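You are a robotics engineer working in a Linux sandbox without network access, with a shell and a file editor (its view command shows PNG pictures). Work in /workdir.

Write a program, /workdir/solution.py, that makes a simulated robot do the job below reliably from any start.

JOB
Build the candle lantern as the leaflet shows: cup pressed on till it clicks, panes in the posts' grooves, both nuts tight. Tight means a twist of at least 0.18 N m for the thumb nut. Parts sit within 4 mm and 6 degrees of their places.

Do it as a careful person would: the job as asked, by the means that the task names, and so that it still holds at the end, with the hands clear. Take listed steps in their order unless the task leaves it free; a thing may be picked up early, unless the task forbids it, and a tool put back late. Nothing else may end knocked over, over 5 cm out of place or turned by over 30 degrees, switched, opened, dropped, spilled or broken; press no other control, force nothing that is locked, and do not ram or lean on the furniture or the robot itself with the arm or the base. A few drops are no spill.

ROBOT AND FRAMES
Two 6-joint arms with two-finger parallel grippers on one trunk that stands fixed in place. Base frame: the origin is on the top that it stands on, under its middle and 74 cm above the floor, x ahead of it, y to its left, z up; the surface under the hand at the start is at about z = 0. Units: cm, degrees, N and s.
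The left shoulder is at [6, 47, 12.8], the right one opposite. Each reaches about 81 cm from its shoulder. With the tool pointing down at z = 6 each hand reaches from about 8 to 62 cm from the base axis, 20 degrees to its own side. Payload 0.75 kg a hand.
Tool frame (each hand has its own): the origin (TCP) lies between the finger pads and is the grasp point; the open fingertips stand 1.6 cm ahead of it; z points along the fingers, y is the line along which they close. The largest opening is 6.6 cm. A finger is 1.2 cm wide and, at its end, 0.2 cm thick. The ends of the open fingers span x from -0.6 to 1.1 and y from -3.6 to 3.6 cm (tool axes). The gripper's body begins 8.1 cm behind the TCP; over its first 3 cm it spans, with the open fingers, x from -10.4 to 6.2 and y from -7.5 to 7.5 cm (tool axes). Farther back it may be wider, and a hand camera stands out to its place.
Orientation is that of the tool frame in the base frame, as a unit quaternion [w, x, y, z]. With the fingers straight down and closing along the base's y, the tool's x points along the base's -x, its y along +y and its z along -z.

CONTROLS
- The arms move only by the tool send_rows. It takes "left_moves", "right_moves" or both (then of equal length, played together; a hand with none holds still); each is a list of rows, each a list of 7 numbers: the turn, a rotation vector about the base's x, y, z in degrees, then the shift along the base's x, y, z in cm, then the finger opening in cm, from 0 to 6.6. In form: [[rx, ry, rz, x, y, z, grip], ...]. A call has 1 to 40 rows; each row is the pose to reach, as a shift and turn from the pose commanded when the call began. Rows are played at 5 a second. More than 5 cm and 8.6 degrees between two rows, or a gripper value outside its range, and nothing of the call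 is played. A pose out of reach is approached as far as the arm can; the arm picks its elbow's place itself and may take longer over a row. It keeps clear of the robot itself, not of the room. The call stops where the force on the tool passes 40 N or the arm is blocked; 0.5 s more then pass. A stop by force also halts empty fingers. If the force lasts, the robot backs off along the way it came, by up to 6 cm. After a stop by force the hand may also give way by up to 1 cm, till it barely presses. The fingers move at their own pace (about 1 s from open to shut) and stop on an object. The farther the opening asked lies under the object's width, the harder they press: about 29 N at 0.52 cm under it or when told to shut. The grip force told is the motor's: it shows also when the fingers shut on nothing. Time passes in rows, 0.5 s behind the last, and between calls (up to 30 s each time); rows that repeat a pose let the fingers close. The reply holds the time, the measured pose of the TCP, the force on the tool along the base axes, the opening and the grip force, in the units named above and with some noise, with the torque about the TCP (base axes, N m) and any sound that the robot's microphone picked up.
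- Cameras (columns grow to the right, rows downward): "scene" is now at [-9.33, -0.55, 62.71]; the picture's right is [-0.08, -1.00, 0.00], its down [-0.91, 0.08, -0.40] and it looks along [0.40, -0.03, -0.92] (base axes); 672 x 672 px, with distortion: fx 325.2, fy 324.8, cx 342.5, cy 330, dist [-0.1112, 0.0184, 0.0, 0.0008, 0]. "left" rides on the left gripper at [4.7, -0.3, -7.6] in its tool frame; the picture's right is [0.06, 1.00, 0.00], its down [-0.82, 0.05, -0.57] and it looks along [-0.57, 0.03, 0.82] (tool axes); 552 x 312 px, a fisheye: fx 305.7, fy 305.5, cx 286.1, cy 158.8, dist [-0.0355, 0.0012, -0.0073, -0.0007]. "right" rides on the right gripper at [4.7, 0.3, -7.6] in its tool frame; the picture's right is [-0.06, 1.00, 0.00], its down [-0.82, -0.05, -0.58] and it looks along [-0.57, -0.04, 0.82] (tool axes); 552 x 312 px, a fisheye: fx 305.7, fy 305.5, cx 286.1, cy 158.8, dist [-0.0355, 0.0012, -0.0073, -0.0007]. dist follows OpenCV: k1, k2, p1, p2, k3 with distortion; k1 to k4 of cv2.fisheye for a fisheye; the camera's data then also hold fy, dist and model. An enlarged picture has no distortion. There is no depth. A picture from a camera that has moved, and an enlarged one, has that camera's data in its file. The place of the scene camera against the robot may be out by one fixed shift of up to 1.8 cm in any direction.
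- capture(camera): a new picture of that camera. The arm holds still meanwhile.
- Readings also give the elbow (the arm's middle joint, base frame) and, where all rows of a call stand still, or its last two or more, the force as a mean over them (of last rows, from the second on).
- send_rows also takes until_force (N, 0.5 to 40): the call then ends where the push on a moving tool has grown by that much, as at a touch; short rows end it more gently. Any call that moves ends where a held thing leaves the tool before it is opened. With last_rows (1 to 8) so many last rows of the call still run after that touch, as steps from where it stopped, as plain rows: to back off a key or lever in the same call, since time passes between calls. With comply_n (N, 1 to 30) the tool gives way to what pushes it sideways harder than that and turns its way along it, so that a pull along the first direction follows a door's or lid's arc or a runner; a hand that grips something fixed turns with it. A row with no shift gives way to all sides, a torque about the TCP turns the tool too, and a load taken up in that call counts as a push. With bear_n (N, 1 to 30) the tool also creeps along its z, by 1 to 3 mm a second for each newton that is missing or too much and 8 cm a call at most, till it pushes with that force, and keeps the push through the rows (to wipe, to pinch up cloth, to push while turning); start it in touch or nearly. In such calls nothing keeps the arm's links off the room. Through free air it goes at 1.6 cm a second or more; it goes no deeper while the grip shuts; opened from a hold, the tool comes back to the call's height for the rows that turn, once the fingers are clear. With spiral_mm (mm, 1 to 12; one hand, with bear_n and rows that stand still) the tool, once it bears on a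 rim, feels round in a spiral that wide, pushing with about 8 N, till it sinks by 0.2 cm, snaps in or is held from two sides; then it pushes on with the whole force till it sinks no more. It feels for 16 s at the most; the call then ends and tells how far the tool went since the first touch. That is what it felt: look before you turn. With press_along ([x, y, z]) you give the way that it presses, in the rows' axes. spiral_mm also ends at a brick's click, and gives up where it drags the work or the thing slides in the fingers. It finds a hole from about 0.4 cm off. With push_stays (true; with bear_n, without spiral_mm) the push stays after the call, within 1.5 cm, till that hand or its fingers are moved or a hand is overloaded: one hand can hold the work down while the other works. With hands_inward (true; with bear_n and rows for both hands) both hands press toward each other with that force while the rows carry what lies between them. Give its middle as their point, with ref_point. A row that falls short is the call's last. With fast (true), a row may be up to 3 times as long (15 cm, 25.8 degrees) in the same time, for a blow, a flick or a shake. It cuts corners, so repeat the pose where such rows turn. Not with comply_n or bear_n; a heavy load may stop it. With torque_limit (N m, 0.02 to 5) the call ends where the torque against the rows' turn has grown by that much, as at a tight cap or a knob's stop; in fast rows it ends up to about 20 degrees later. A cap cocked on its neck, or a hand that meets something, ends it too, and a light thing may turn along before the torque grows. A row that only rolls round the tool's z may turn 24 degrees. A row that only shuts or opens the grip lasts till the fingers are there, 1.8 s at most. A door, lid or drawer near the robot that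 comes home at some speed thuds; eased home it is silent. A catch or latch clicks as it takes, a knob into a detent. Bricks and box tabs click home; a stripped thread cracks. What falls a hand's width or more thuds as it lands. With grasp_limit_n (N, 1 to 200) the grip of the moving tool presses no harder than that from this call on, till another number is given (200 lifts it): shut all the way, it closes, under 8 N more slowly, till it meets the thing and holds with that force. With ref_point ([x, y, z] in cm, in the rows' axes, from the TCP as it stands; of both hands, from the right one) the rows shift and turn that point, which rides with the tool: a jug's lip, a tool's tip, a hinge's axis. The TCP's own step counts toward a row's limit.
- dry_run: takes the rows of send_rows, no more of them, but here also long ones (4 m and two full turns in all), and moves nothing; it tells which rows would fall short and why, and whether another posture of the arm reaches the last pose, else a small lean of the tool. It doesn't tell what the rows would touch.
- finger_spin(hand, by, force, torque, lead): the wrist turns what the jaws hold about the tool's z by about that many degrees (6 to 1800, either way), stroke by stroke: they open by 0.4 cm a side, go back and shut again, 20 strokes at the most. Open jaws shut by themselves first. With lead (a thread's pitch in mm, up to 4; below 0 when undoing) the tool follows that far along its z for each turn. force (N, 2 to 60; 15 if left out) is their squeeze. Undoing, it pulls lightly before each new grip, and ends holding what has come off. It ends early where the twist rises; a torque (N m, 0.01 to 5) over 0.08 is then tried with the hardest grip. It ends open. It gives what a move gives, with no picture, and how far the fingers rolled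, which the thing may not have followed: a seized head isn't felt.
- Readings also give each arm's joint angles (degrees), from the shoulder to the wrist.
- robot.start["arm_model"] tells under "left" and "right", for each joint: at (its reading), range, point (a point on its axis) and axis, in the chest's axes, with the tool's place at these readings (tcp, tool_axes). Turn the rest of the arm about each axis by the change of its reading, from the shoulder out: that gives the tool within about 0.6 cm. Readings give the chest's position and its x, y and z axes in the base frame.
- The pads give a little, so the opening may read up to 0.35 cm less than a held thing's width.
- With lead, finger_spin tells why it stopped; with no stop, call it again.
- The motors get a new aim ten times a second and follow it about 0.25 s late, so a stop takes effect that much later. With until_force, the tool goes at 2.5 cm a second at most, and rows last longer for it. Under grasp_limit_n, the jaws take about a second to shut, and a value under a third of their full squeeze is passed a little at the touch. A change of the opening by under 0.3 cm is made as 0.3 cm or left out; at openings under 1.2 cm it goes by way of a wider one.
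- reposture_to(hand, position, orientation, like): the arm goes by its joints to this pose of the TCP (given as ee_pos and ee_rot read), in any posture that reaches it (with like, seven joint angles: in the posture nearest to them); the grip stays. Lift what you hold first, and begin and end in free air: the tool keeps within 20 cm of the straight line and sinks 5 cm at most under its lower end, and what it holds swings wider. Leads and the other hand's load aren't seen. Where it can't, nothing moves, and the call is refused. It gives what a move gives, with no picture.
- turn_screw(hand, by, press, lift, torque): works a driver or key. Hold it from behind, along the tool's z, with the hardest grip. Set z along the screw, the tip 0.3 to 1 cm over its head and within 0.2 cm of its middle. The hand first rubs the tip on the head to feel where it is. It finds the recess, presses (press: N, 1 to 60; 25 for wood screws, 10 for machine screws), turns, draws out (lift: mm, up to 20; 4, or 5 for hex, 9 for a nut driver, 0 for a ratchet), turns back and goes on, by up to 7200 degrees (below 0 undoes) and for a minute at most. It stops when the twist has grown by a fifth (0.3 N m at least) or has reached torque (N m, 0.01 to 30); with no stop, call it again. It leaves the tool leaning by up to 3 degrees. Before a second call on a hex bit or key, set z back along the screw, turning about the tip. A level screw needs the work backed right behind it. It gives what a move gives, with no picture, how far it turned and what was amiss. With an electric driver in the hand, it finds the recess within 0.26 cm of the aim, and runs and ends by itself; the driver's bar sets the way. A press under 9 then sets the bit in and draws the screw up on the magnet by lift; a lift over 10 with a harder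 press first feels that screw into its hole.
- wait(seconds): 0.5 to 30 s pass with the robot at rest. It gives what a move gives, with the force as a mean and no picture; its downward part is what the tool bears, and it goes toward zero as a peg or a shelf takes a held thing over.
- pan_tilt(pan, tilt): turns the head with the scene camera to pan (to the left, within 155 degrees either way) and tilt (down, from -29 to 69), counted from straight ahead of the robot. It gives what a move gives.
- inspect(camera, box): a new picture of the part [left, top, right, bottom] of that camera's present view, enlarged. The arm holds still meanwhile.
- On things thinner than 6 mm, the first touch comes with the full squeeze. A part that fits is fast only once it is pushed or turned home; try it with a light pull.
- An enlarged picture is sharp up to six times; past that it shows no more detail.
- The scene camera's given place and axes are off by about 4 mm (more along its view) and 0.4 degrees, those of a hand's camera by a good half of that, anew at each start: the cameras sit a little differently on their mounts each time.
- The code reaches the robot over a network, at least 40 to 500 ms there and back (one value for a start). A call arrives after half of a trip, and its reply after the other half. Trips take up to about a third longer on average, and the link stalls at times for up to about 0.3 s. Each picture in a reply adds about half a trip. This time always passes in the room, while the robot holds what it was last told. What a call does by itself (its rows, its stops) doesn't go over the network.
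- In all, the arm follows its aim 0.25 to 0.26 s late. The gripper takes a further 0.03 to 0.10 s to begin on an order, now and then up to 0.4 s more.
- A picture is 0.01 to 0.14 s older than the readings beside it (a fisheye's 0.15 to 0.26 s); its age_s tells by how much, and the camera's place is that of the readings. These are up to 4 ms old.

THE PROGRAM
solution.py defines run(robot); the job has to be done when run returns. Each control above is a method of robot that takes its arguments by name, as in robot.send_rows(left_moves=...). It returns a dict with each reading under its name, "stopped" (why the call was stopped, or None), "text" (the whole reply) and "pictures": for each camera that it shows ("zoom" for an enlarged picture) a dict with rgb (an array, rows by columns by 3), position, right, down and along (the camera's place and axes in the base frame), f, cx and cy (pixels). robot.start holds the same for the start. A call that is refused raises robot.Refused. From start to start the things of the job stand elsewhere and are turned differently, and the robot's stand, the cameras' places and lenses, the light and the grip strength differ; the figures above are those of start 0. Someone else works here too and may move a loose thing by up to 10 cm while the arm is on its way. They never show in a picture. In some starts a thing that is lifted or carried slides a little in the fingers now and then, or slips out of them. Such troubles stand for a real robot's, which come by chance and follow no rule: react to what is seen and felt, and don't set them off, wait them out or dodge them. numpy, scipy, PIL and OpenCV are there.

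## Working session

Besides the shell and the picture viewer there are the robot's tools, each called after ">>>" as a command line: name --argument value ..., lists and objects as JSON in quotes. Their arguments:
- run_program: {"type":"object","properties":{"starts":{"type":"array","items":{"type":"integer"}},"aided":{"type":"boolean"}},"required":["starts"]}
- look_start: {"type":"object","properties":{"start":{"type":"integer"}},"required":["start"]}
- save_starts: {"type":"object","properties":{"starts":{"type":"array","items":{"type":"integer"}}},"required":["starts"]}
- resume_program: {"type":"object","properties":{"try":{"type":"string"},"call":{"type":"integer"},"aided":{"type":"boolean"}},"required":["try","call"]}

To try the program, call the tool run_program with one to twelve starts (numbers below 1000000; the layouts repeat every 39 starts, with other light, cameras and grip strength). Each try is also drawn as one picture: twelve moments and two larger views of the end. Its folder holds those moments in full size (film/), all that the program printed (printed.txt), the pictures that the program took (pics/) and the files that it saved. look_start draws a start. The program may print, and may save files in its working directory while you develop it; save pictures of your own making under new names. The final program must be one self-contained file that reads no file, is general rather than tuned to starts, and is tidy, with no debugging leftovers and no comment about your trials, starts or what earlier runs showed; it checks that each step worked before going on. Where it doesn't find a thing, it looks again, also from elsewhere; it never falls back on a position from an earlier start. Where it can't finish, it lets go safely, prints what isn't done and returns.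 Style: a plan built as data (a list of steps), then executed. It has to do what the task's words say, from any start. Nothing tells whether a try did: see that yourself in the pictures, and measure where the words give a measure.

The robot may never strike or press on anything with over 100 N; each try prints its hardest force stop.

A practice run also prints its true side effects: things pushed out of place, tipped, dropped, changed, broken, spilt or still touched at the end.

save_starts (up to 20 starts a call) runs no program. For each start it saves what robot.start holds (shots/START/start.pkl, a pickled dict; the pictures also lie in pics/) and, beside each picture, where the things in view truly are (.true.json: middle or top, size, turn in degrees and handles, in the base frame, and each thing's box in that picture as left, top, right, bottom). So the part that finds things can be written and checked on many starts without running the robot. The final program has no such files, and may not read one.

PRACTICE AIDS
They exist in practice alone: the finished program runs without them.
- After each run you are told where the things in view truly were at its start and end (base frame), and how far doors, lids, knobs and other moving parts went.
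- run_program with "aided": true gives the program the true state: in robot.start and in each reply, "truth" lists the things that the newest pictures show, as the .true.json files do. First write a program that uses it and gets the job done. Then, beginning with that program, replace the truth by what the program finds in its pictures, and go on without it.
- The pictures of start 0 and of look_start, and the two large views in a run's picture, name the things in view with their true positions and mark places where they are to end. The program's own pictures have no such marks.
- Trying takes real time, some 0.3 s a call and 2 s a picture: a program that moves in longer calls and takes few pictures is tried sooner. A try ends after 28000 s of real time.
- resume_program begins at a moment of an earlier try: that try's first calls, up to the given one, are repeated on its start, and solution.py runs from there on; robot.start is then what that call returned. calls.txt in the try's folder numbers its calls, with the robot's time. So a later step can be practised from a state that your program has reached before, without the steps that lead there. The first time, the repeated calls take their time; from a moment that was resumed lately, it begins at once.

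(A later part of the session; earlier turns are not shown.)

View /workdir/runs/089_start207/film.png

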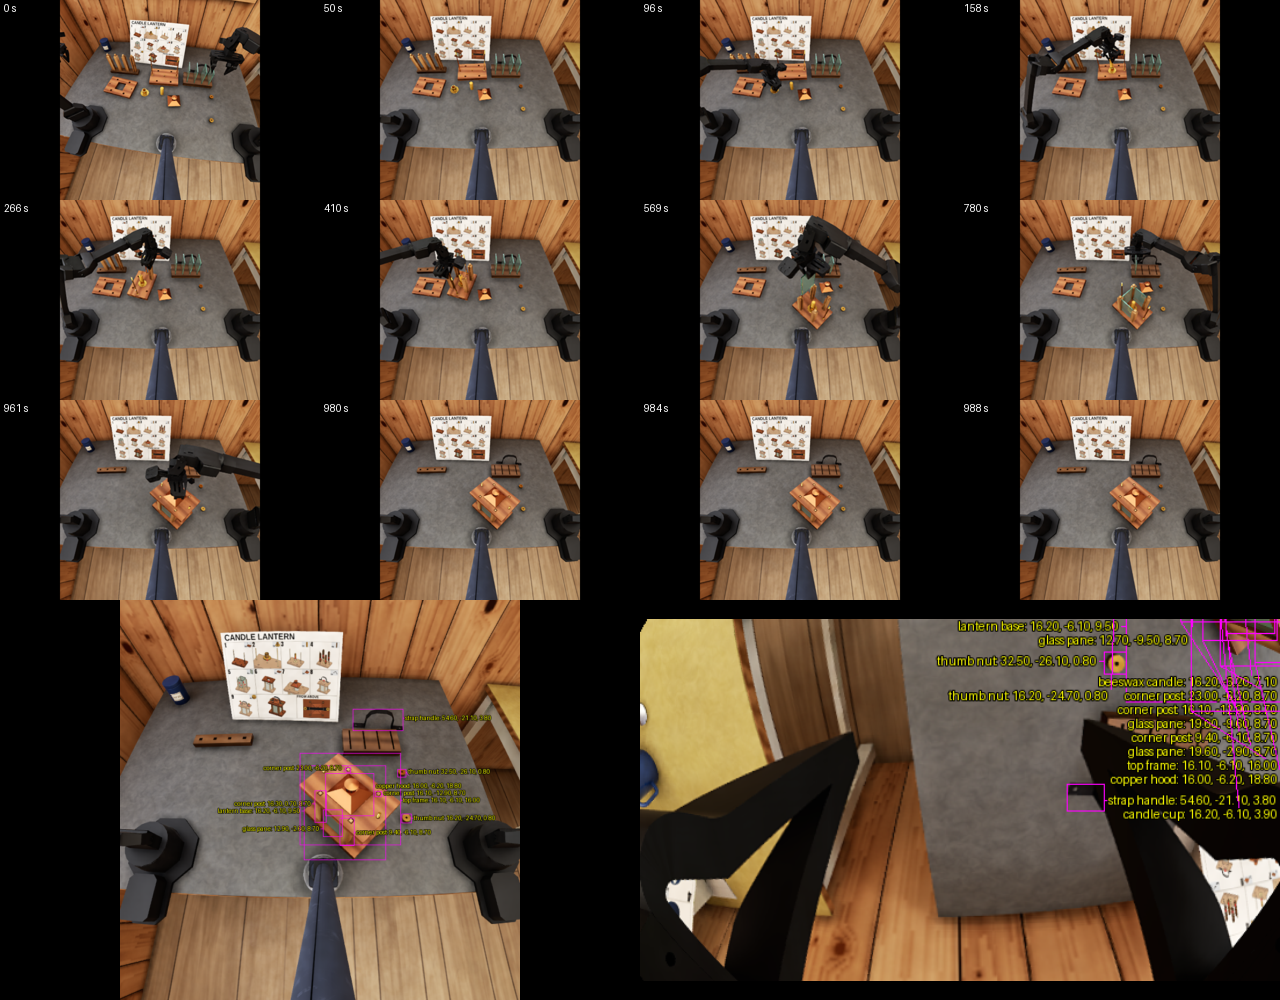

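```bash
cd /workdir && ls && cmp solution.py final_089.py && echo same && wc -l src/*.py && ls runs/089_start207 && cat runs/089_start207/printed.txt | head -40 && ls runs/089_start207/pics | wc -l
```

```text
__pycache__
build.py
cal5.pkl
cal5left.pkl
cal5right.pkl
dev.py
dry.py
dry_0.txt
dry_1.txt
dry_2.txt
dry_a.txt
dry_b.txt
dryall.sh
e1.py
e2.py
edit1.py
explib.py
final.py
final_083.py
final_089.py
g1.py
g2.py
g3.py
g4.py
harness.py
head.txt
kin0.py
layouts.json
mont.py
o.jpg
o1.txt
o2.txt
ov.py
parfit.py
pics
plot.py
runs
shots
sol_dev.py
sol_drop.py
solution.py
src
src_bak1
src_bak10
src_bak11
src_bak2
src_bak3
src_bak4
src_bak5
src_bak6
src_bak7
src_bak8
src_bak9
src_old
start0
t1.py
t10.py
t11.py
t12.py
t13.py
t14.py
t15.py
t16.py
t17.py
t18.py
t19.py
t2.py
t20.py
t21.py
t22.py
t23.py
t24.py
t25.py
t26.py
t27.py
t28.py
t29.py
t3.py
t30.py
t31.py
t32.py
t33.py
t4.py
t40.py
t41.py
t42.py
t43.py
t44.py
t45.py
t46.py
t47.py
t48.py
t49.py
t5.py
t50.py
t6.py
t7.py
t8.py
t9.py
tab.py
tr.py
tt.py
upgrade.py
v1.py
v2.py
x1.py
x_pane.py
same
    88 src/a_geom.py
   155 src/b_shape.py
   218 src/c_parts.py
   331 src/d_view.py
   152 src/e_kin.py
   242 src/f_arm.py
   110 src/g_plan.py
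   195 src/h_sight.py
   106 src/i_hunt.py
   187 src/j_job.py
   369 src/k_move.py
   613 src/l_build.py
    71 src/l_fallen.py
   240 src/l_flat.py
    77 src/m_plan.py
  3154 total
calls.txt
film
film.png
pics
printed.txt
solution.py
put the strap on: there is no way to move the strap
put the strap on: there is no way to move the strap
put the strap on: there is no way to move the strap
put the strap on: there is no way to move the strap
put the strap on: there is no way to move the strap
put the strap on: there is no way to move the strap
put the strap on: there is no way to move the strap
put the strap on: there is no way to move the strap
put the strap on: there is no way to move the strap
put the strap on: there is no way to move the strap
not done: put the strap on; check the top; set nut 1 on its rod; set nut 2 on its rod; run nut 1 down; run nut 2 down; check the nuts; tighten the nuts; check the lantern
430
```

```bash
cd /workdir && cat src/j_job.py src/k_move.py src/m_plan.py
```

```text
# ---------------------------------------------------------------- knowing the table

PARKED = np.array([0.0, -20.0, 80.0, 0.0, 120.0, 0.0])


def bearing_of(arm, place):
    outward = place - arm.linkage.shoulder
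    return np.degrees(np.arctan2(outward[1], outward[0]))


class Workshop:
    """The robot, and what it knows of the table."""

    def __init__(self, robot):
        self.rig = Rig(robot)
        self.left, self.right = self.arms = self.rig.arms
        self.things = [*self.rig.bodies(), *[arm.pedestal for arm in self.arms]]
        self.sight = Sight(self.rig, self.things)
        self.things.append(Body("mast", mast_shape(self.sight.head.place)))
        self.kit = [Part(kind) for kind in LARGE + SMALL]
        self.kit += [Part(*item, rack) for rack in self.kit for item in rack.kind.stock]
        self.deck, self.base, self.post_rack, self.pane_rack = self.kit[:4]

    def parts(self, *kinds):
        """The parts whose places are known."""
        return [part for part in self.kit if part in self.things and (part.kind in kinds or not kinds)]

    def missing(self, *kinds):
        return [part for part in self.kit
                if part not in self.things and part.parent is None and (part.kind in kinds or not kinds)]

    def family(self, part):
        return [part, *[other for other in self.kit if other is not part and other.rides_on(part)]]

    def forget(self, part):
        part.lost = True
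        self.things[:] = [thing for thing in self.things if not thing.rides_on(part)]

    def doubt(self, part):
        """Have a part hunted for that does not lie as it seemed to."""
        self.forget(part)
        part.attach(None)
        part.home, part.askew = None, True

    def other(self, arm):
        return self.right if arm is self.left else self.left

    def arm_by(self, thing):
        return min(self.arms, key=lambda arm: length(thing.place - arm.linkage.shoulder))

    def glazier(self):
        """The arm by the pane rack, which also does most of the steps after the panes."""
        return self.arm_by(self.pane_rack)

    def space(self, arm, without=(), also=(), **options):
        return Space(arm, [thing for thing in (*self.things, *also) if thing not in without], **options)

    def go(self, arm, joints, stride=3.5):
        if joints is None:
            raise Trouble(f"the {arm.side} hand does not reach")
        self.rig.travel({arm: self.space(arm).route(joints)}, stride)

    def park(self, *arms):
        for arm in arms or self.arms:
            if np.abs(arm.joints - PARKED).max() > 4:
                self.go(arm, PARKED)

    def wake(self):
        """Take the hands up and aside, learn where their cameras sit, and turn the head to the table."""
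        paths = {}
        for arm in self.arms:
            foot, outward = arm.linkage.shoulder * [1, 1, 0], (arm.hand.place - arm.linkage.shoulder) * [1, 1, 0]
            raised = arm.linkage.solve(pose(foot + outward * min(1, 41 / length(outward)) + 31 * Z, arm.hand.pose[:3, :3]))
            paths[arm] = [arm.joints if raised is None else raised, PARKED]
        self.rig.travel(paths, 3.0)
        for arm in self.arms:
            self.sight.find_fingers(arm, [View(self.rig.robot.start["pictures"][arm.side], arm.camera),
                                          self.sight.view(arm)])
        self.sight.turn_head(0, 62)

    def survey(self):
        view = self.sight.view()
        if self.sight.table is None:
            self.sight.find_table(view)
        self.look_for(None, view, *LARGE)
        if self.sight.find_head(self.parts(*LARGE)) < self.sight.GOOD:
            raise Trouble("the large parts are not where they seemed")
        self.look_for(None, view)
        posts = self.parts(CORNER_POST)
        view = self.sight.view(None, outline_points(posts or [self.base]))
        for post in posts:
            self.sight.find_grooves(view, post)

    def look_for(self, arm, view, *kinds):
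        for part in self.missing(*kinds):
            leans = part.kind.leans if part.lost else (0,)
            if not part.rack and not part.askew and self.sight.find(arm, view, self.family(part), leans):
                self.things += self.family(part)

    def look_round(self):
        """Check that the things stand where they stood, and look for those that do not."""
        view = self.sight.view()
        for part in self.parts():
            if part.parent is None and not self.sight.still_there(view, self.family(part)):
                self.forget(part)
        self.look_for(None, view)

    def search(self, *kinds):
        """Look for missing parts: with the head, then with each hand's camera from above."""
        if self.missing(*kinds):
            self.park()
            self.look_round()
        for x, y in ((50, -20), (30, -42), (50, -42), (20, -14), (50, 28), (48, 6), (22, 22)):
            if self.missing(*kinds):
                arm = self.left if y > 0 else self.right
                self.park(self.other(arm))
                for joints in self.viewpoints(arm, np.array([x, y, 0.0]), [0], (-15, 0, 15, 30)):
                    self.go(arm, joints)
                    self.look_for(arm, self.sight.view(arm))

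    def peer(self, target, roll):
        """Point the camera of the nearest arm that can at a place; gives that arm and its picture."""
        for arm in sorted(self.arms, key=lambda arm: length(target - arm.linkage.shoulder)):
            self.park(self.other(arm))
            arm.opening = WIDE
            for joints in self.viewpoints(arm, target, (roll, -roll, roll / 2), (25, 10, 40, -5, 55)):
                self.go(arm, joints)
                view, known = self.sight.view(arm), sorted(self.parts(), key=lambda part: length(part.place - target))
                self.sight.measure(arm, [view], known[:8], [], least=0.0, rest=0.45)
                return arm, view
        raise Trouble("no hand gets a look at a fallen part")

    def hunt(self, part):
        """Look round the place where a part was lost, till two looks from different sides agree on how it lies."""
        last_place, middle = part.place * [1, 1, 0], part.shape.bounds[0]
        self.park()
        hints = [apply(frame, middle) for frame in Hunt(self.sight, [self.sight.view()], part).poses()[:2]]
        for target in (*hints, last_place):
            self.park()
            overview, sighted = self.sight.view(None, target + oblong(13, 13, 2)), []
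            for roll in (0, 70, -70, 20):
                arm, view = self.peer(target, roll)
                spy(self, arm, [view, overview], part)
                if not Hunt(self.sight, [view, overview], part).find(arm, sighted):
                    break
                target, before = apply(part.pose, middle), target
                if sighted and length(target - before) < 0.8:
                    self.things.append(part)
                    part.askew = True
                    return
                sighted = [part.pose]
        part.pose, part.askew = pose(last_place), False

    def viewpoints(self, arm, target, rolls, tilts=(10, 25, 40, 55)):
        """Postures from which the arm's camera looks at a point, one for each roll of the tool."""
        space, bearing = self.space(arm), bearing_of(arm, target)
        for roll in rolls:
            for tilt, distance in product(tilts, (32, 36, 40)):
                axes = hand_down(bearing, tilt) @ rot(roll * Z)
                place = target - axes @ (distance * np.array([-0.45, 0, 0.89]) + arm.mount[:3, 3])
                joints = arm.linkage.solve(pose(place, axes))
                if place[2] > 16 and space.clearance(joints) >= FAR - 0.5:
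                    yield joints
                    break

    def calibrate(self):
        """Learn the errors of both arms by looking, from several sides, at large things whose poses are known."""
        for arm in self.arms:
            self.park(self.other(arm))
            anchors = sorted(self.parts(BASE, TOP_FRAME, PANE_RACK), key=lambda part: (
                part is not self.base, length(part.place - arm.linkage.shoulder)))
            looks = 0
            for anchor, rolls in zip(anchors, ((0, -80, 80, 160), (0, 90))):
                for joints in self.viewpoints(arm, anchor.place + 3 * Z, rolls):
                    self.go(arm, joints)
                    looks += bool(self.sight.measure(arm, [self.sight.view(arm)], [anchor], [on_table(anchor, 0.05, 0.1)]))
            if looks < 4:
                raise Trouble(f"the {arm.side} camera does not see the parts where the head saw them")
        shift = np.mean([arm.linkage.errors[10:13] for arm in self.arms], 0) * [1, 1, 0]
        for body in (self.sight.head, *[thing for thing in self.things if thing.name == "leaflet"], *self.kit):
            if body.parent is None:
                body.pose = shifted(body.pose, -shift)
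        for arm in self.arms:
            arm.linkage.errors[10:13] -= shift
            arm.stand(arm.joints)


# ---------------------------------------------------------------- moving parts about

TILTS = (0, 15, -15, 30, -30, 42)
LEANS = (0, 6, -6, 12, -12)
LANTERN = lantern_shape()


class Way:
    """How a part gets somewhere: by which arm, with which pose of the tool on it, and to which pose."""

    def __init__(self, cost, part, arm, grip, goal):
        self.cost, self.part, self.arm, self.grip, self.goal = cost, part, arm, grip, goal


def cheapest(ways):
    return min((way for way in ways if way and way.cost < np.inf), key=lambda way: way.cost, default=None)


class Mover(Workshop):

    def grip_cost(self, space, kind, tool, rise, easy=Linkage.STRETCH):
        """How awkward it is to have the tool at a part, and to come and go there; infinite where it cannot be."""
        postures = []
        if apply(tool, space.hand.cloud)[:, 2].min() < 0.1:
            return np.inf
        for frame in (tool, kind.clear_of(tool), shifted(tool, rise * Z)):
            postures.append(space.linkage.solve(frame))
            if postures[-1] is None or abs(postures[-1][5] - postures[0][5]) > 45:
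                return np.inf
        clearance = min(space.clearance(joints, table=False) for joints in postures)
        if clearance < 0.2:
            return np.inf
        cramped = max(0, 12.5 - length((apply(tool, space.hand.cloud) - space.linkage.shoulder)[:, :2]).min())
        failures = space.arm.failures(tool)
        strain = max(0, max(map(space.linkage.span, postures)) - easy)
        return 1 / clearance + (postures[0][5] / 180)**2 + (postures[0][3] / 45)**2 + cramped / 2 + 5 * strain + failures

    def way(self, part, goal, rise=2.5, tilts=LEANS):
        """The best way to take a part from where it stands to goal, turned any way that looks the same."""
        kind, ways = part.kind, []
        for arm in self.arms:
            space, costs = self.space(arm, [part, *self.rig.bodies()], opening=kind.opening), {}

            def cost(tool, *terms):
                key = (np.round(tool, 2) + 0.0).tobytes(), *terms
                if key not in costs:
                    costs[key] = self.grip_cost(space, kind, tool, *terms)
                return costs[key]

            for tilt in tilts:
                for grip in kind.grips(tilt):
                    taking = cost(part.pose @ grip, self.lift_for(part), Linkage.STRETCH - 0.7) + (tilt / 20)**2
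                    for turn in np.arange(0, 360, kind.period) if taking < np.inf else ():
                        turned = goal @ flat(0, 0, turn)
                        ways.append(Way(taking + cost(turned @ grip, rise), part, arm, grip, turned))
                if any(way.arm is arm and way.cost < 3.5 for way in ways):
                    break
        return cheapest(ways)

    def takes(self, arm, part, frame, site):
        """Whether an arm could take a part at this pose from straight above, with the lantern built at a site."""
        space = self.space(arm, [part, *self.rig.bodies(), *self.family(self.base)],
                           [Body("lantern", LANTERN, site)], opening=part.kind.opening)
        return any(self.grip_cost(space, part.kind, frame @ grip, 2.5) < 1.5 for grip in part.kind.grips(0))

    def gets_at(self, part, also=()):
        """Whether some hand can take a part where it stands, also among further things."""
        spaces = [self.space(arm, [part, *self.rig.bodies()], also, opening=part.kind.opening) for arm in self.arms]
        return any(self.grip_cost(space, part.kind, part.pose @ grip, 2.5) < np.inf
                   for tilt in TILTS for space in spaces for grip in part.kind.grips(tilt))

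    def lift_for(self, part):
        return 3.5 if part.rack or part.parent else 2.5

    # ------------------------------------------------------------ taking and letting go

    def spot(self, arm, part, shift):
        """Look with an arm's camera at a part that stands in a rack or on the table, or lies askew."""
        views, bodies, loose = [self.sight.view(arm)], [part], [on_table(part, shift, 4 * shift)]
        if part.parent:
            bodies, loose = [part, part.parent], [Loose(part, 0.05, 1.0), on_table(part.parent, shift / 2, shift)]
        elif part.askew:
            views, loose = [*views, self.sight.view(None, outline_points([part]))], [anyhow(part, shift, 4 * shift)]
        if not self.sight.measure(arm, views, bodies, loose):
            if part.lost and (part.rack or part.fallen()):
                self.doubt(part)
            raise Trouble(f"the {part.name} is not where it was")
        if part.kind is CORNER_POST and part.parent and self.sight.find_grooves(views[0], part):
            raise Trouble("the post's grooves face another way")

    def hover(self, arm, tools):
        """Go to the first of these poses that is in reach and clear of things."""
        self.park(self.other(arm))
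        space = self.space(arm)
        postures = [arm.linkage.solve(tool, Linkage.STRETCH + 0.4) for tool in tools]
        self.go(arm, next((joints for joints in postures if space.clearance(joints) > 0.5), postures[-1]))

    def pick(self, way):
        part, arm, grip = way.part, way.arm, way.grip
        kind, rig = part.kind, self.rig
        arm.opening = kind.opening
        self.hover(arm, [kind.clear_of(part.pose @ grip, spare) for spare in (4.5, 3.0, 1.8, 0.8)])
        self.spot(arm, part, 0.6)
        arm.failed.append(part.pose @ grip)
        rig.slide(arm, kind.clear_of(part.pose @ grip, 0.5))
        rig.settle(arm, kind.clear_of(part.pose @ grip, 0.5), within=0.15)
        self.spot(arm, part, 0.15)
        tool = part.pose @ grip
        rig.slide(arm, tool @ pose(-0.8 * Z), 1.0)
        if rig.creep(arm, tool, step=0.4, way=tool[:3, 2]) > 0.4:
            raise Trouble(f"the fingers do not get round the {part.name}")
        rig.settle(arm, tool, within=0.1)
        self.close_on(arm, part, grip)

    def close_on(self, arm, part, grip):
        """Shut the fingers on a part, and lift it."""
        kind, rig = part.kind, self.rig
< truncated lines 307-350 >
...))
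        inward = unit((arm.linkage.shoulder - goal[:3, 3]) * [1, 1, 0])
        for room in (max(sag, 1.5), 0.0):
            space = self.space(arm, sag=room)
            postures = (arm.linkage.solve(shifted(goal, aside * inward + rise * Z) @ inv(part.local))
                        for aside in range(0, 21, 4) for rise in (room + 1.5, room + 0.5, room / 2, 0.0))
            try:
                route = space.route(next(joints for joints in postures if space.clearance(joints) > 1.2))
            except (Trouble, StopIteration):
                continue
            self.rig.travel({arm: route}, 3.5)
            break
        self.look_in_hand(arm)

    def lower(self, arm, goal):
        """Bring the held part down at goal till it rests there."""
        part = arm.held

        def tool(height):
            return shifted(goal, height * Z) @ inv(part.local)

        self.bring(arm, shifted(goal, 3.5 * Z))
        self.hover(arm, [tool(3.5), tool(2.5)])
        self.rig.creep(arm, tool(0.8), part.local[:3, 3], 1.0)
        self.rig.creep(arm, tool(-1.0), part.local[:3, 3], 0.25)

    def release(self, arm, parent=None):
        """Open the fingers, and draw them back off the part."""
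        part, tool, spare = arm.held, arm.hand.pose, 0.8 + max(0, -self.sunk(arm.held))
        part.attach(parent)
        arm.held = None
        self.rig.grip([arm], part.kind.opening)
        self.rig.settle(arm, tool, within=0.3)
        self.rig.slide(arm, part.kind.clear_of(tool, spare), 1.0)

    def put_down(self, arm, goal):
        part = arm.held
        self.lower(arm, goal)
        self.release(arm)
        part.pose = shifted(goal, (part.place - goal[:3, 3]) * [1, 1, 0])
        self.spot(arm, part, 0.4)

    def spot_for(self, arm):
        """A pose on the table at which an arm can stand what it holds."""
        part, space = arm.held, self.space(arm, [arm.held])
        for spot in self.free_spots(part, arm):
            for turn in range(0, 360, max(90, part.kind.period)):
                goal = spot @ flat(0, 0, turn) @ part.kind.resting(np.eye(3))
                if all(self.grip_cost(space, part.kind, goal @ grip, 3.5) < 3 for grip in (part.grip, inv(part.local))):
                    return goal
        raise Trouble(f"there is no room to put the {part.name} down")

    def grip_anew(self, arm):
        """Stand the held part on the table, and slide the eased fingers back to where they had gripped it."""
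        part, rig = arm.held, self.rig
        self.lower(arm, self.spot_for(arm))
        tool = part.pose @ part.grip
        rig.grip([arm], 0.0, grasp_limit_n=1.5)
        try:
            rig.creep(arm, tool, step=0.4)
        finally:
            rig.grip([arm], 0.0, grasp_limit_n=200)
        part.local = inv(part.grip)
        rig.slide(arm, shifted(arm.hand.pose, 2.5 * Z), 0.8)

    # ------------------------------------------------------------ making room

    def free_spots(self, part, arm, keep_out=()):
        """Poses on the table where a part is in nobody's way and within an arm's easy reach, nearest first."""
        middle = 0.44 * self.other(self.glazier()).pedestal.place + 0.56 * self.glazier().pedestal.place + 10 * X
        places = np.mgrid[8:52:2.0, -50:50:2.0, 0:1].reshape(3, -1).T
        reach = arm.linkage.stretch(places + (part.kind.height + 4) * Z)
        easy = (reach < 57.5) & (length((places - arm.linkage.shoulder)[:, :2]) > 24)
        crowding = (17 + part.shape.bounds[1][0] / 1.5 - length(places - middle)).clip(0)
        costs = length(places - part.place) + 8 * crowding + 3 * (reach - 53).clip(0)
        others = [(thing.shape.block_around if isinstance(thing, Part) else thing.shape, thing.pose)
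                  for thing in self.things if thing not in (part, *self.rig.bodies())]
        others += [(BASE.shape.block_around, frame) for frame in keep_out]
        for place in places[easy][np.argsort(costs[easy])]:
            for turn in [0] if part.kind.round else (0, 45, 90, 135):
                frame = flat(*place[:2], yaw_of(part.pose) + turn)
                if self.sight.over_table(place, 8) and all(gap(part.shape.block_around, frame, *other) > 2.9
                                                           for other in others):
                    yield frame

    def shift(self, part, arm, keep_out=()):
        """Move a part to a free spot at which an arm can take it; keep_out are poses that the base will pass."""
        ways, tried = [], []
        for goal in self.free_spots(part, arm, keep_out):
            if (all(length(goal[:3, 3] - place) > 3.5 for place in tried)
                    and self.takes(arm, part, goal, keep_out[-1] if keep_out else self.base.pose)):
                tried.append(goal[:3, 3])
                ways.append(self.way(part, goal, tilts=TILTS))
                if len(tried) == 20 or (cheapest(ways) and cheapest(ways).cost < 2 + len(tried) / 3):
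                    break
        way = cheapest(ways)
        if not way:
            raise Trouble(f"there is no way to move the {part.name}")
        log('SHIFT', part.name, way.arm.side, round(way.cost, 1), part.place[:2].round(), way.goal[:2, 3])
        self.pick(way)
        self.put_down(way.arm, way.goal)

    # ------------------------------------------------------------ moving the base

    def look_at_base(self, arm):
        views = [self.sight.view(None, outline_points([self.base]))] + ([self.sight.view(arm)] if arm else [])
        if not self.sight.measure(arm, views, self.family(self.base), [on_table(self.base, 0.4, 1.5)]):
            raise Trouble("the base is not where it should be")

    def carry_base(self, carry):
        rig, base = self.rig, self.base
        for arm in self.arms:
            arm.opening = 3.0
            self.go(arm, arm.linkage.solve(carry.tool(arm, base.pose) @ pose(-5.5 * Z)))
            self.look_at_base(arm)
        for arm in self.arms:
            self.look_at_base(arm)
            arm.failed.append(carry.tool(arm, base.pose))
            rig.slide(arm, carry.tool(arm, base.pose))
            rig.settle(arm, carry.tool(arm, base.pose), within=0.1)
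        rig.grip(self.arms, 0.0)
        if any(abs(arm.width - 0.5) > 0.3 for arm in self.arms):
            raise Trouble("the fingers missed a rod")
        poses, paths = carry.poses, {}
        for arm in self.arms:
            slack = inv(carry.tool(arm, poses[0])) @ arm.hand.pose
            paths[arm] = [arm.linkage.solve(carry.tool(arm, frame) @ slack, 60) for frame in poses[1:]]
            if any(joints is None for joints in paths[arm]):
                raise Trouble(f"the {arm.side} hand does not reach")
        for leg, stride, end in ((slice(1), 0.5, 1), (slice(1, -1), 1.2, -2), (slice(-1, None), 0.4, -1)):
            rig.travel({arm: path[leg] for arm, path in paths.items()}, stride)
            base.pose = poses[end]
        rig.travel({arm: path[-1:] for arm, path in paths.items()})
        rig.grip(self.arms, 3.0)
        for arm in self.arms:
            arm.failed.pop()
        rig.travel({arm: [arm.linkage.solve(arm.hand.pose @ pose(-5.5 * Z))] for arm in self.arms}, 1.0)
        self.look_at_base(None)


class Carry:
    """A way for both hands to carry the base, each by the top of a rod, to another site."""

    HOLDS = sorted(product((0, -25, 25), (35, 22, 52, 68)), key=lambda hold: abs(hold[0]) / 2 + abs(hold[1] - 35))

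    def __init__(self, shop, site, side, turn, lift, turning):
        self.shop, self.site, self.turn, self.lift = shop, site, turn, lift
        self.sides, self.holds = dict(zip(shop.arms, (side, -side))), {}
        start, (early, late) = shop.base.pose, turning
        shift = site[:3, 3] - start[:3, 3]
        shares = np.linspace(0, 1, int(length(shift) / 2.5 + abs(turn) / 10) + 2)
        high = [moved(start, np.r_[shift * share + lift * Z, turn * np.clip((share - early) / (late - early), 0, 1) * Z])
                for share in shares]
        self.poses = [start, *high, shifted(high[-1], -lift * Z)]

    @classmethod
    def options(cls, shop, site):
        """The left hand takes the rod that ends up on its side."""
        turns = [(side, yaw_of(site) % 180 - 90 - wrap(yaw_of(shop.base.pose) - 90 * side)) for side in (1, -1)]
        for lift, (side, turn), turning in product((1.5, 3.5, 6.0), sorted(turns, key=lambda item: abs(item[1])),
                                                   ((0, 1), (0.5, 1), (0, 0.5))):
            if abs(turn) < 130:
                yield cls(shop, site, side, turn, lift, turning)

    def tool(self, arm, base_pose, hold=None):
        """The tool at its rod; a hold is the fingers' heading against the arm's own, and their tilt."""
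        place, (heading, tilt) = apply(base_pose, (self.sides[arm] * ROD, 0, ROD_TOP - 1.5)), hold or self.holds[arm]
        return pose(place, hand_down(bearing_of(arm, place) + heading, tilt)) @ pose((-PAD, 0, -0.2))

    def in_the_way(self):
        """The things that the base would come too near."""
        shop, found = self.shop, []
        for thing in shop.things:
            if thing not in shop.rig.bodies() and not thing.rides_on(shop.base):
                gaps = [gap(BASE.shape, frame, thing.shape, thing.pose) for frame in self.poses]
                if gaps[-1] < 1.3 or min(gaps[2:-1]) < min(1.2, gaps[1] - 0.05):
                    found.append(thing)
        return found

    def tracks(self, arm, without):
        """The holds that an arm can keep all the way, each with its postures; those that have failed come last."""
        shop, load, ends = self.shop, self.shop.family(self.shop.base), [self.poses[0], self.poses[-1]]
        space = shop.space(arm, [*load, *without, *shop.rig.bodies()], opening=3.0)
        for hold in sorted(self.HOLDS, key=lambda hold: arm.failures(self.tool(arm, self.poses[0], hold))):
            tools = ([self.tool(arm, frame, hold) @ pose(-5.5 * Z) for frame in ends]
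                     + [self.tool(arm, frame, hold) for frame in self.poses])
            if (all(arm.linkage.allowed(arm.linkage.joints_told(tool, 57.5), 8) for tool in tools)
                    and all(gap(space.hand, tool, part.shape, frame @ part.local) > 0.5
                            for frame, tool in zip(ends + self.poses, tools) for part in load[1:])):
                postures = [arm.linkage.solve(tool) for tool in tools]
                if all(space.clearance(joints) > 1.0 for joints in postures):
                    yield hold, postures

    def apart(self, one, other):
        """Whether the arms are clear of each other in these postures, truly and as the robot reckons."""
        hand, (left, right) = hand_shape(3.0), self.shop.arms
        return (gap(hand, left.linkage.real(one), hand, right.linkage.real(other)) > 1.5
                and all(gap(*a, *b) > 1.2 for a, b in product(left.guarded(one), right.guarded(other))))

    def find_holds(self, without):
        """Choose holds with which the arms keep clear of each other; gives whether there are any."""
        for pair in product(*[islice(self.tracks(arm, without), 5) for arm in self.shop.arms]):
            holds, tracks = zip(*pair)
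            if all(map(self.apart, *tracks)):
                self.holds = dict(zip(self.shop.arms, holds))
                return True
        return False


# ---------------------------------------------------------------- the plan

def make_plan():
    """The steps, each a name, a method of the builder and its arguments, in the leaflet's order."""
    top, deck = BOARD + POST, BOARD + POST + FRAME
    cup = Seat("cup", CUP, flat(0, 0, 0, BOARD), [0.7])
    candle = Seat("candle", CANDLE, flat(0, 0, 0, BOARD + 1.4), [2.0])
    posts = [Seat(f"post {k + 1}", CORNER_POST, flat(a * SOCKET, b * SOCKET, 180 + 90 * k, BOARD), [TENON])
             for k, (a, b) in enumerate(CORNERS)]
    panes = [Seat(f"pane {k + 1}", GLASS, flat(0, 0, 90 * k) @ flat(0, SOCKET, 0, BOARD), [POST + TENON, POST],
                  [(posts[k], (0.7, 0, POST)), (posts[(k + 1) % 4], (0, 0.7, POST))]) for k in range(4)]
    frame = Seat("top frame", TOP_FRAME, flat(0, 0, 0, top), [ROD_TOP - top, TENON])
    hood = Seat("hood", HOOD, flat(0, 0, 0, deck - 0.8), [0.8], [(frame, 3 * X), (frame, -3 * X)])
    strap = Seat("strap", STRAP, flat(0, 0, 0, deck), [ROD_TOP - deck])
    nuts = [Seat(f"nut {k + 1}", NUT, flat(x, 0, 0, deck + FOOT), [ROD_TOP - deck - FOOT], thread=1.0)
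            for k, x in enumerate((ROD, -ROD))]
    lower, upper = [cup, candle, *posts], [*panes, frame, hood, strap, *nuts]
    return [
        ("clear the view", Builder.wake),
        ("find the parts", Builder.survey),
        ("learn the arms' errors", Builder.calibrate),
        ("find the hidden parts", Builder.search),
        ("press the cup on", Builder.install, [cup], lower),
        ("put the candle in", Builder.install, [candle], lower),
        ("make room round the base", Builder.make_room),
        *[(f"put post {k + 1} in", Builder.install, posts, lower) for k in range(4)],
        ("check the posts", Builder.audit),
        *[(f"slide pane {k + 1} in", Builder.install, panes, upper) for k in range(4)],
        ("check the panes", Builder.audit),
        ("put the top frame on", Builder.install, [frame], upper),
        ("put the hood in", Builder.install, [hood], upper),
        ("put the strap on", Builder.install, [strap], upper),
        ("check the top", Builder.audit),
        *[(f"set nut {k + 1} on its rod", Builder.install, nuts, upper) for k in range(2)],
        # A nut tightened alone would lever the frame off the posts, so both are run down first.
        *[(f"run nut {k + 1} down", Builder.run_down, nuts[k]) for k in range(2)],
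        ("check the nuts", Builder.audit),
        ("tighten the nuts", Builder.tighten, nuts[::-1]),
        ("check the lantern", Builder.audit),
    ]


def carry_out(builder, step, tries=10):
    """Do a step, regrouping after each trouble; gives whether it is done."""
    name, action, *arguments = step
    for attempt in range(tries):
        try:
            if attempt:
                builder.regroup(afresh=attempt % 3 == 0)
                builder.audit()
            action(builder, *arguments)
            return True
        except (Trouble, builder.rig.robot.Refused) as trouble:
            print(f"{name}: {trouble}")
    return False


def run(robot):
    builder, plan = Builder(robot), make_plan()
    steps, first = list(plan), [step[1] for step in plan].index(Builder.install)
    for _ in range(5):
        try:
            while steps and carry_out(builder, steps[0]):
                del steps[0]
            break
        except Setback as setback:
            print(setback)
            steps = plan[first:]
    if steps:
        for _ in range(3):
            if carry_out(builder, ("let go", Builder.give_up), 1):
                break
        print("not done:", "; ".join(name for name, *_ in steps))
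    else:
        print("the lantern is built")
```

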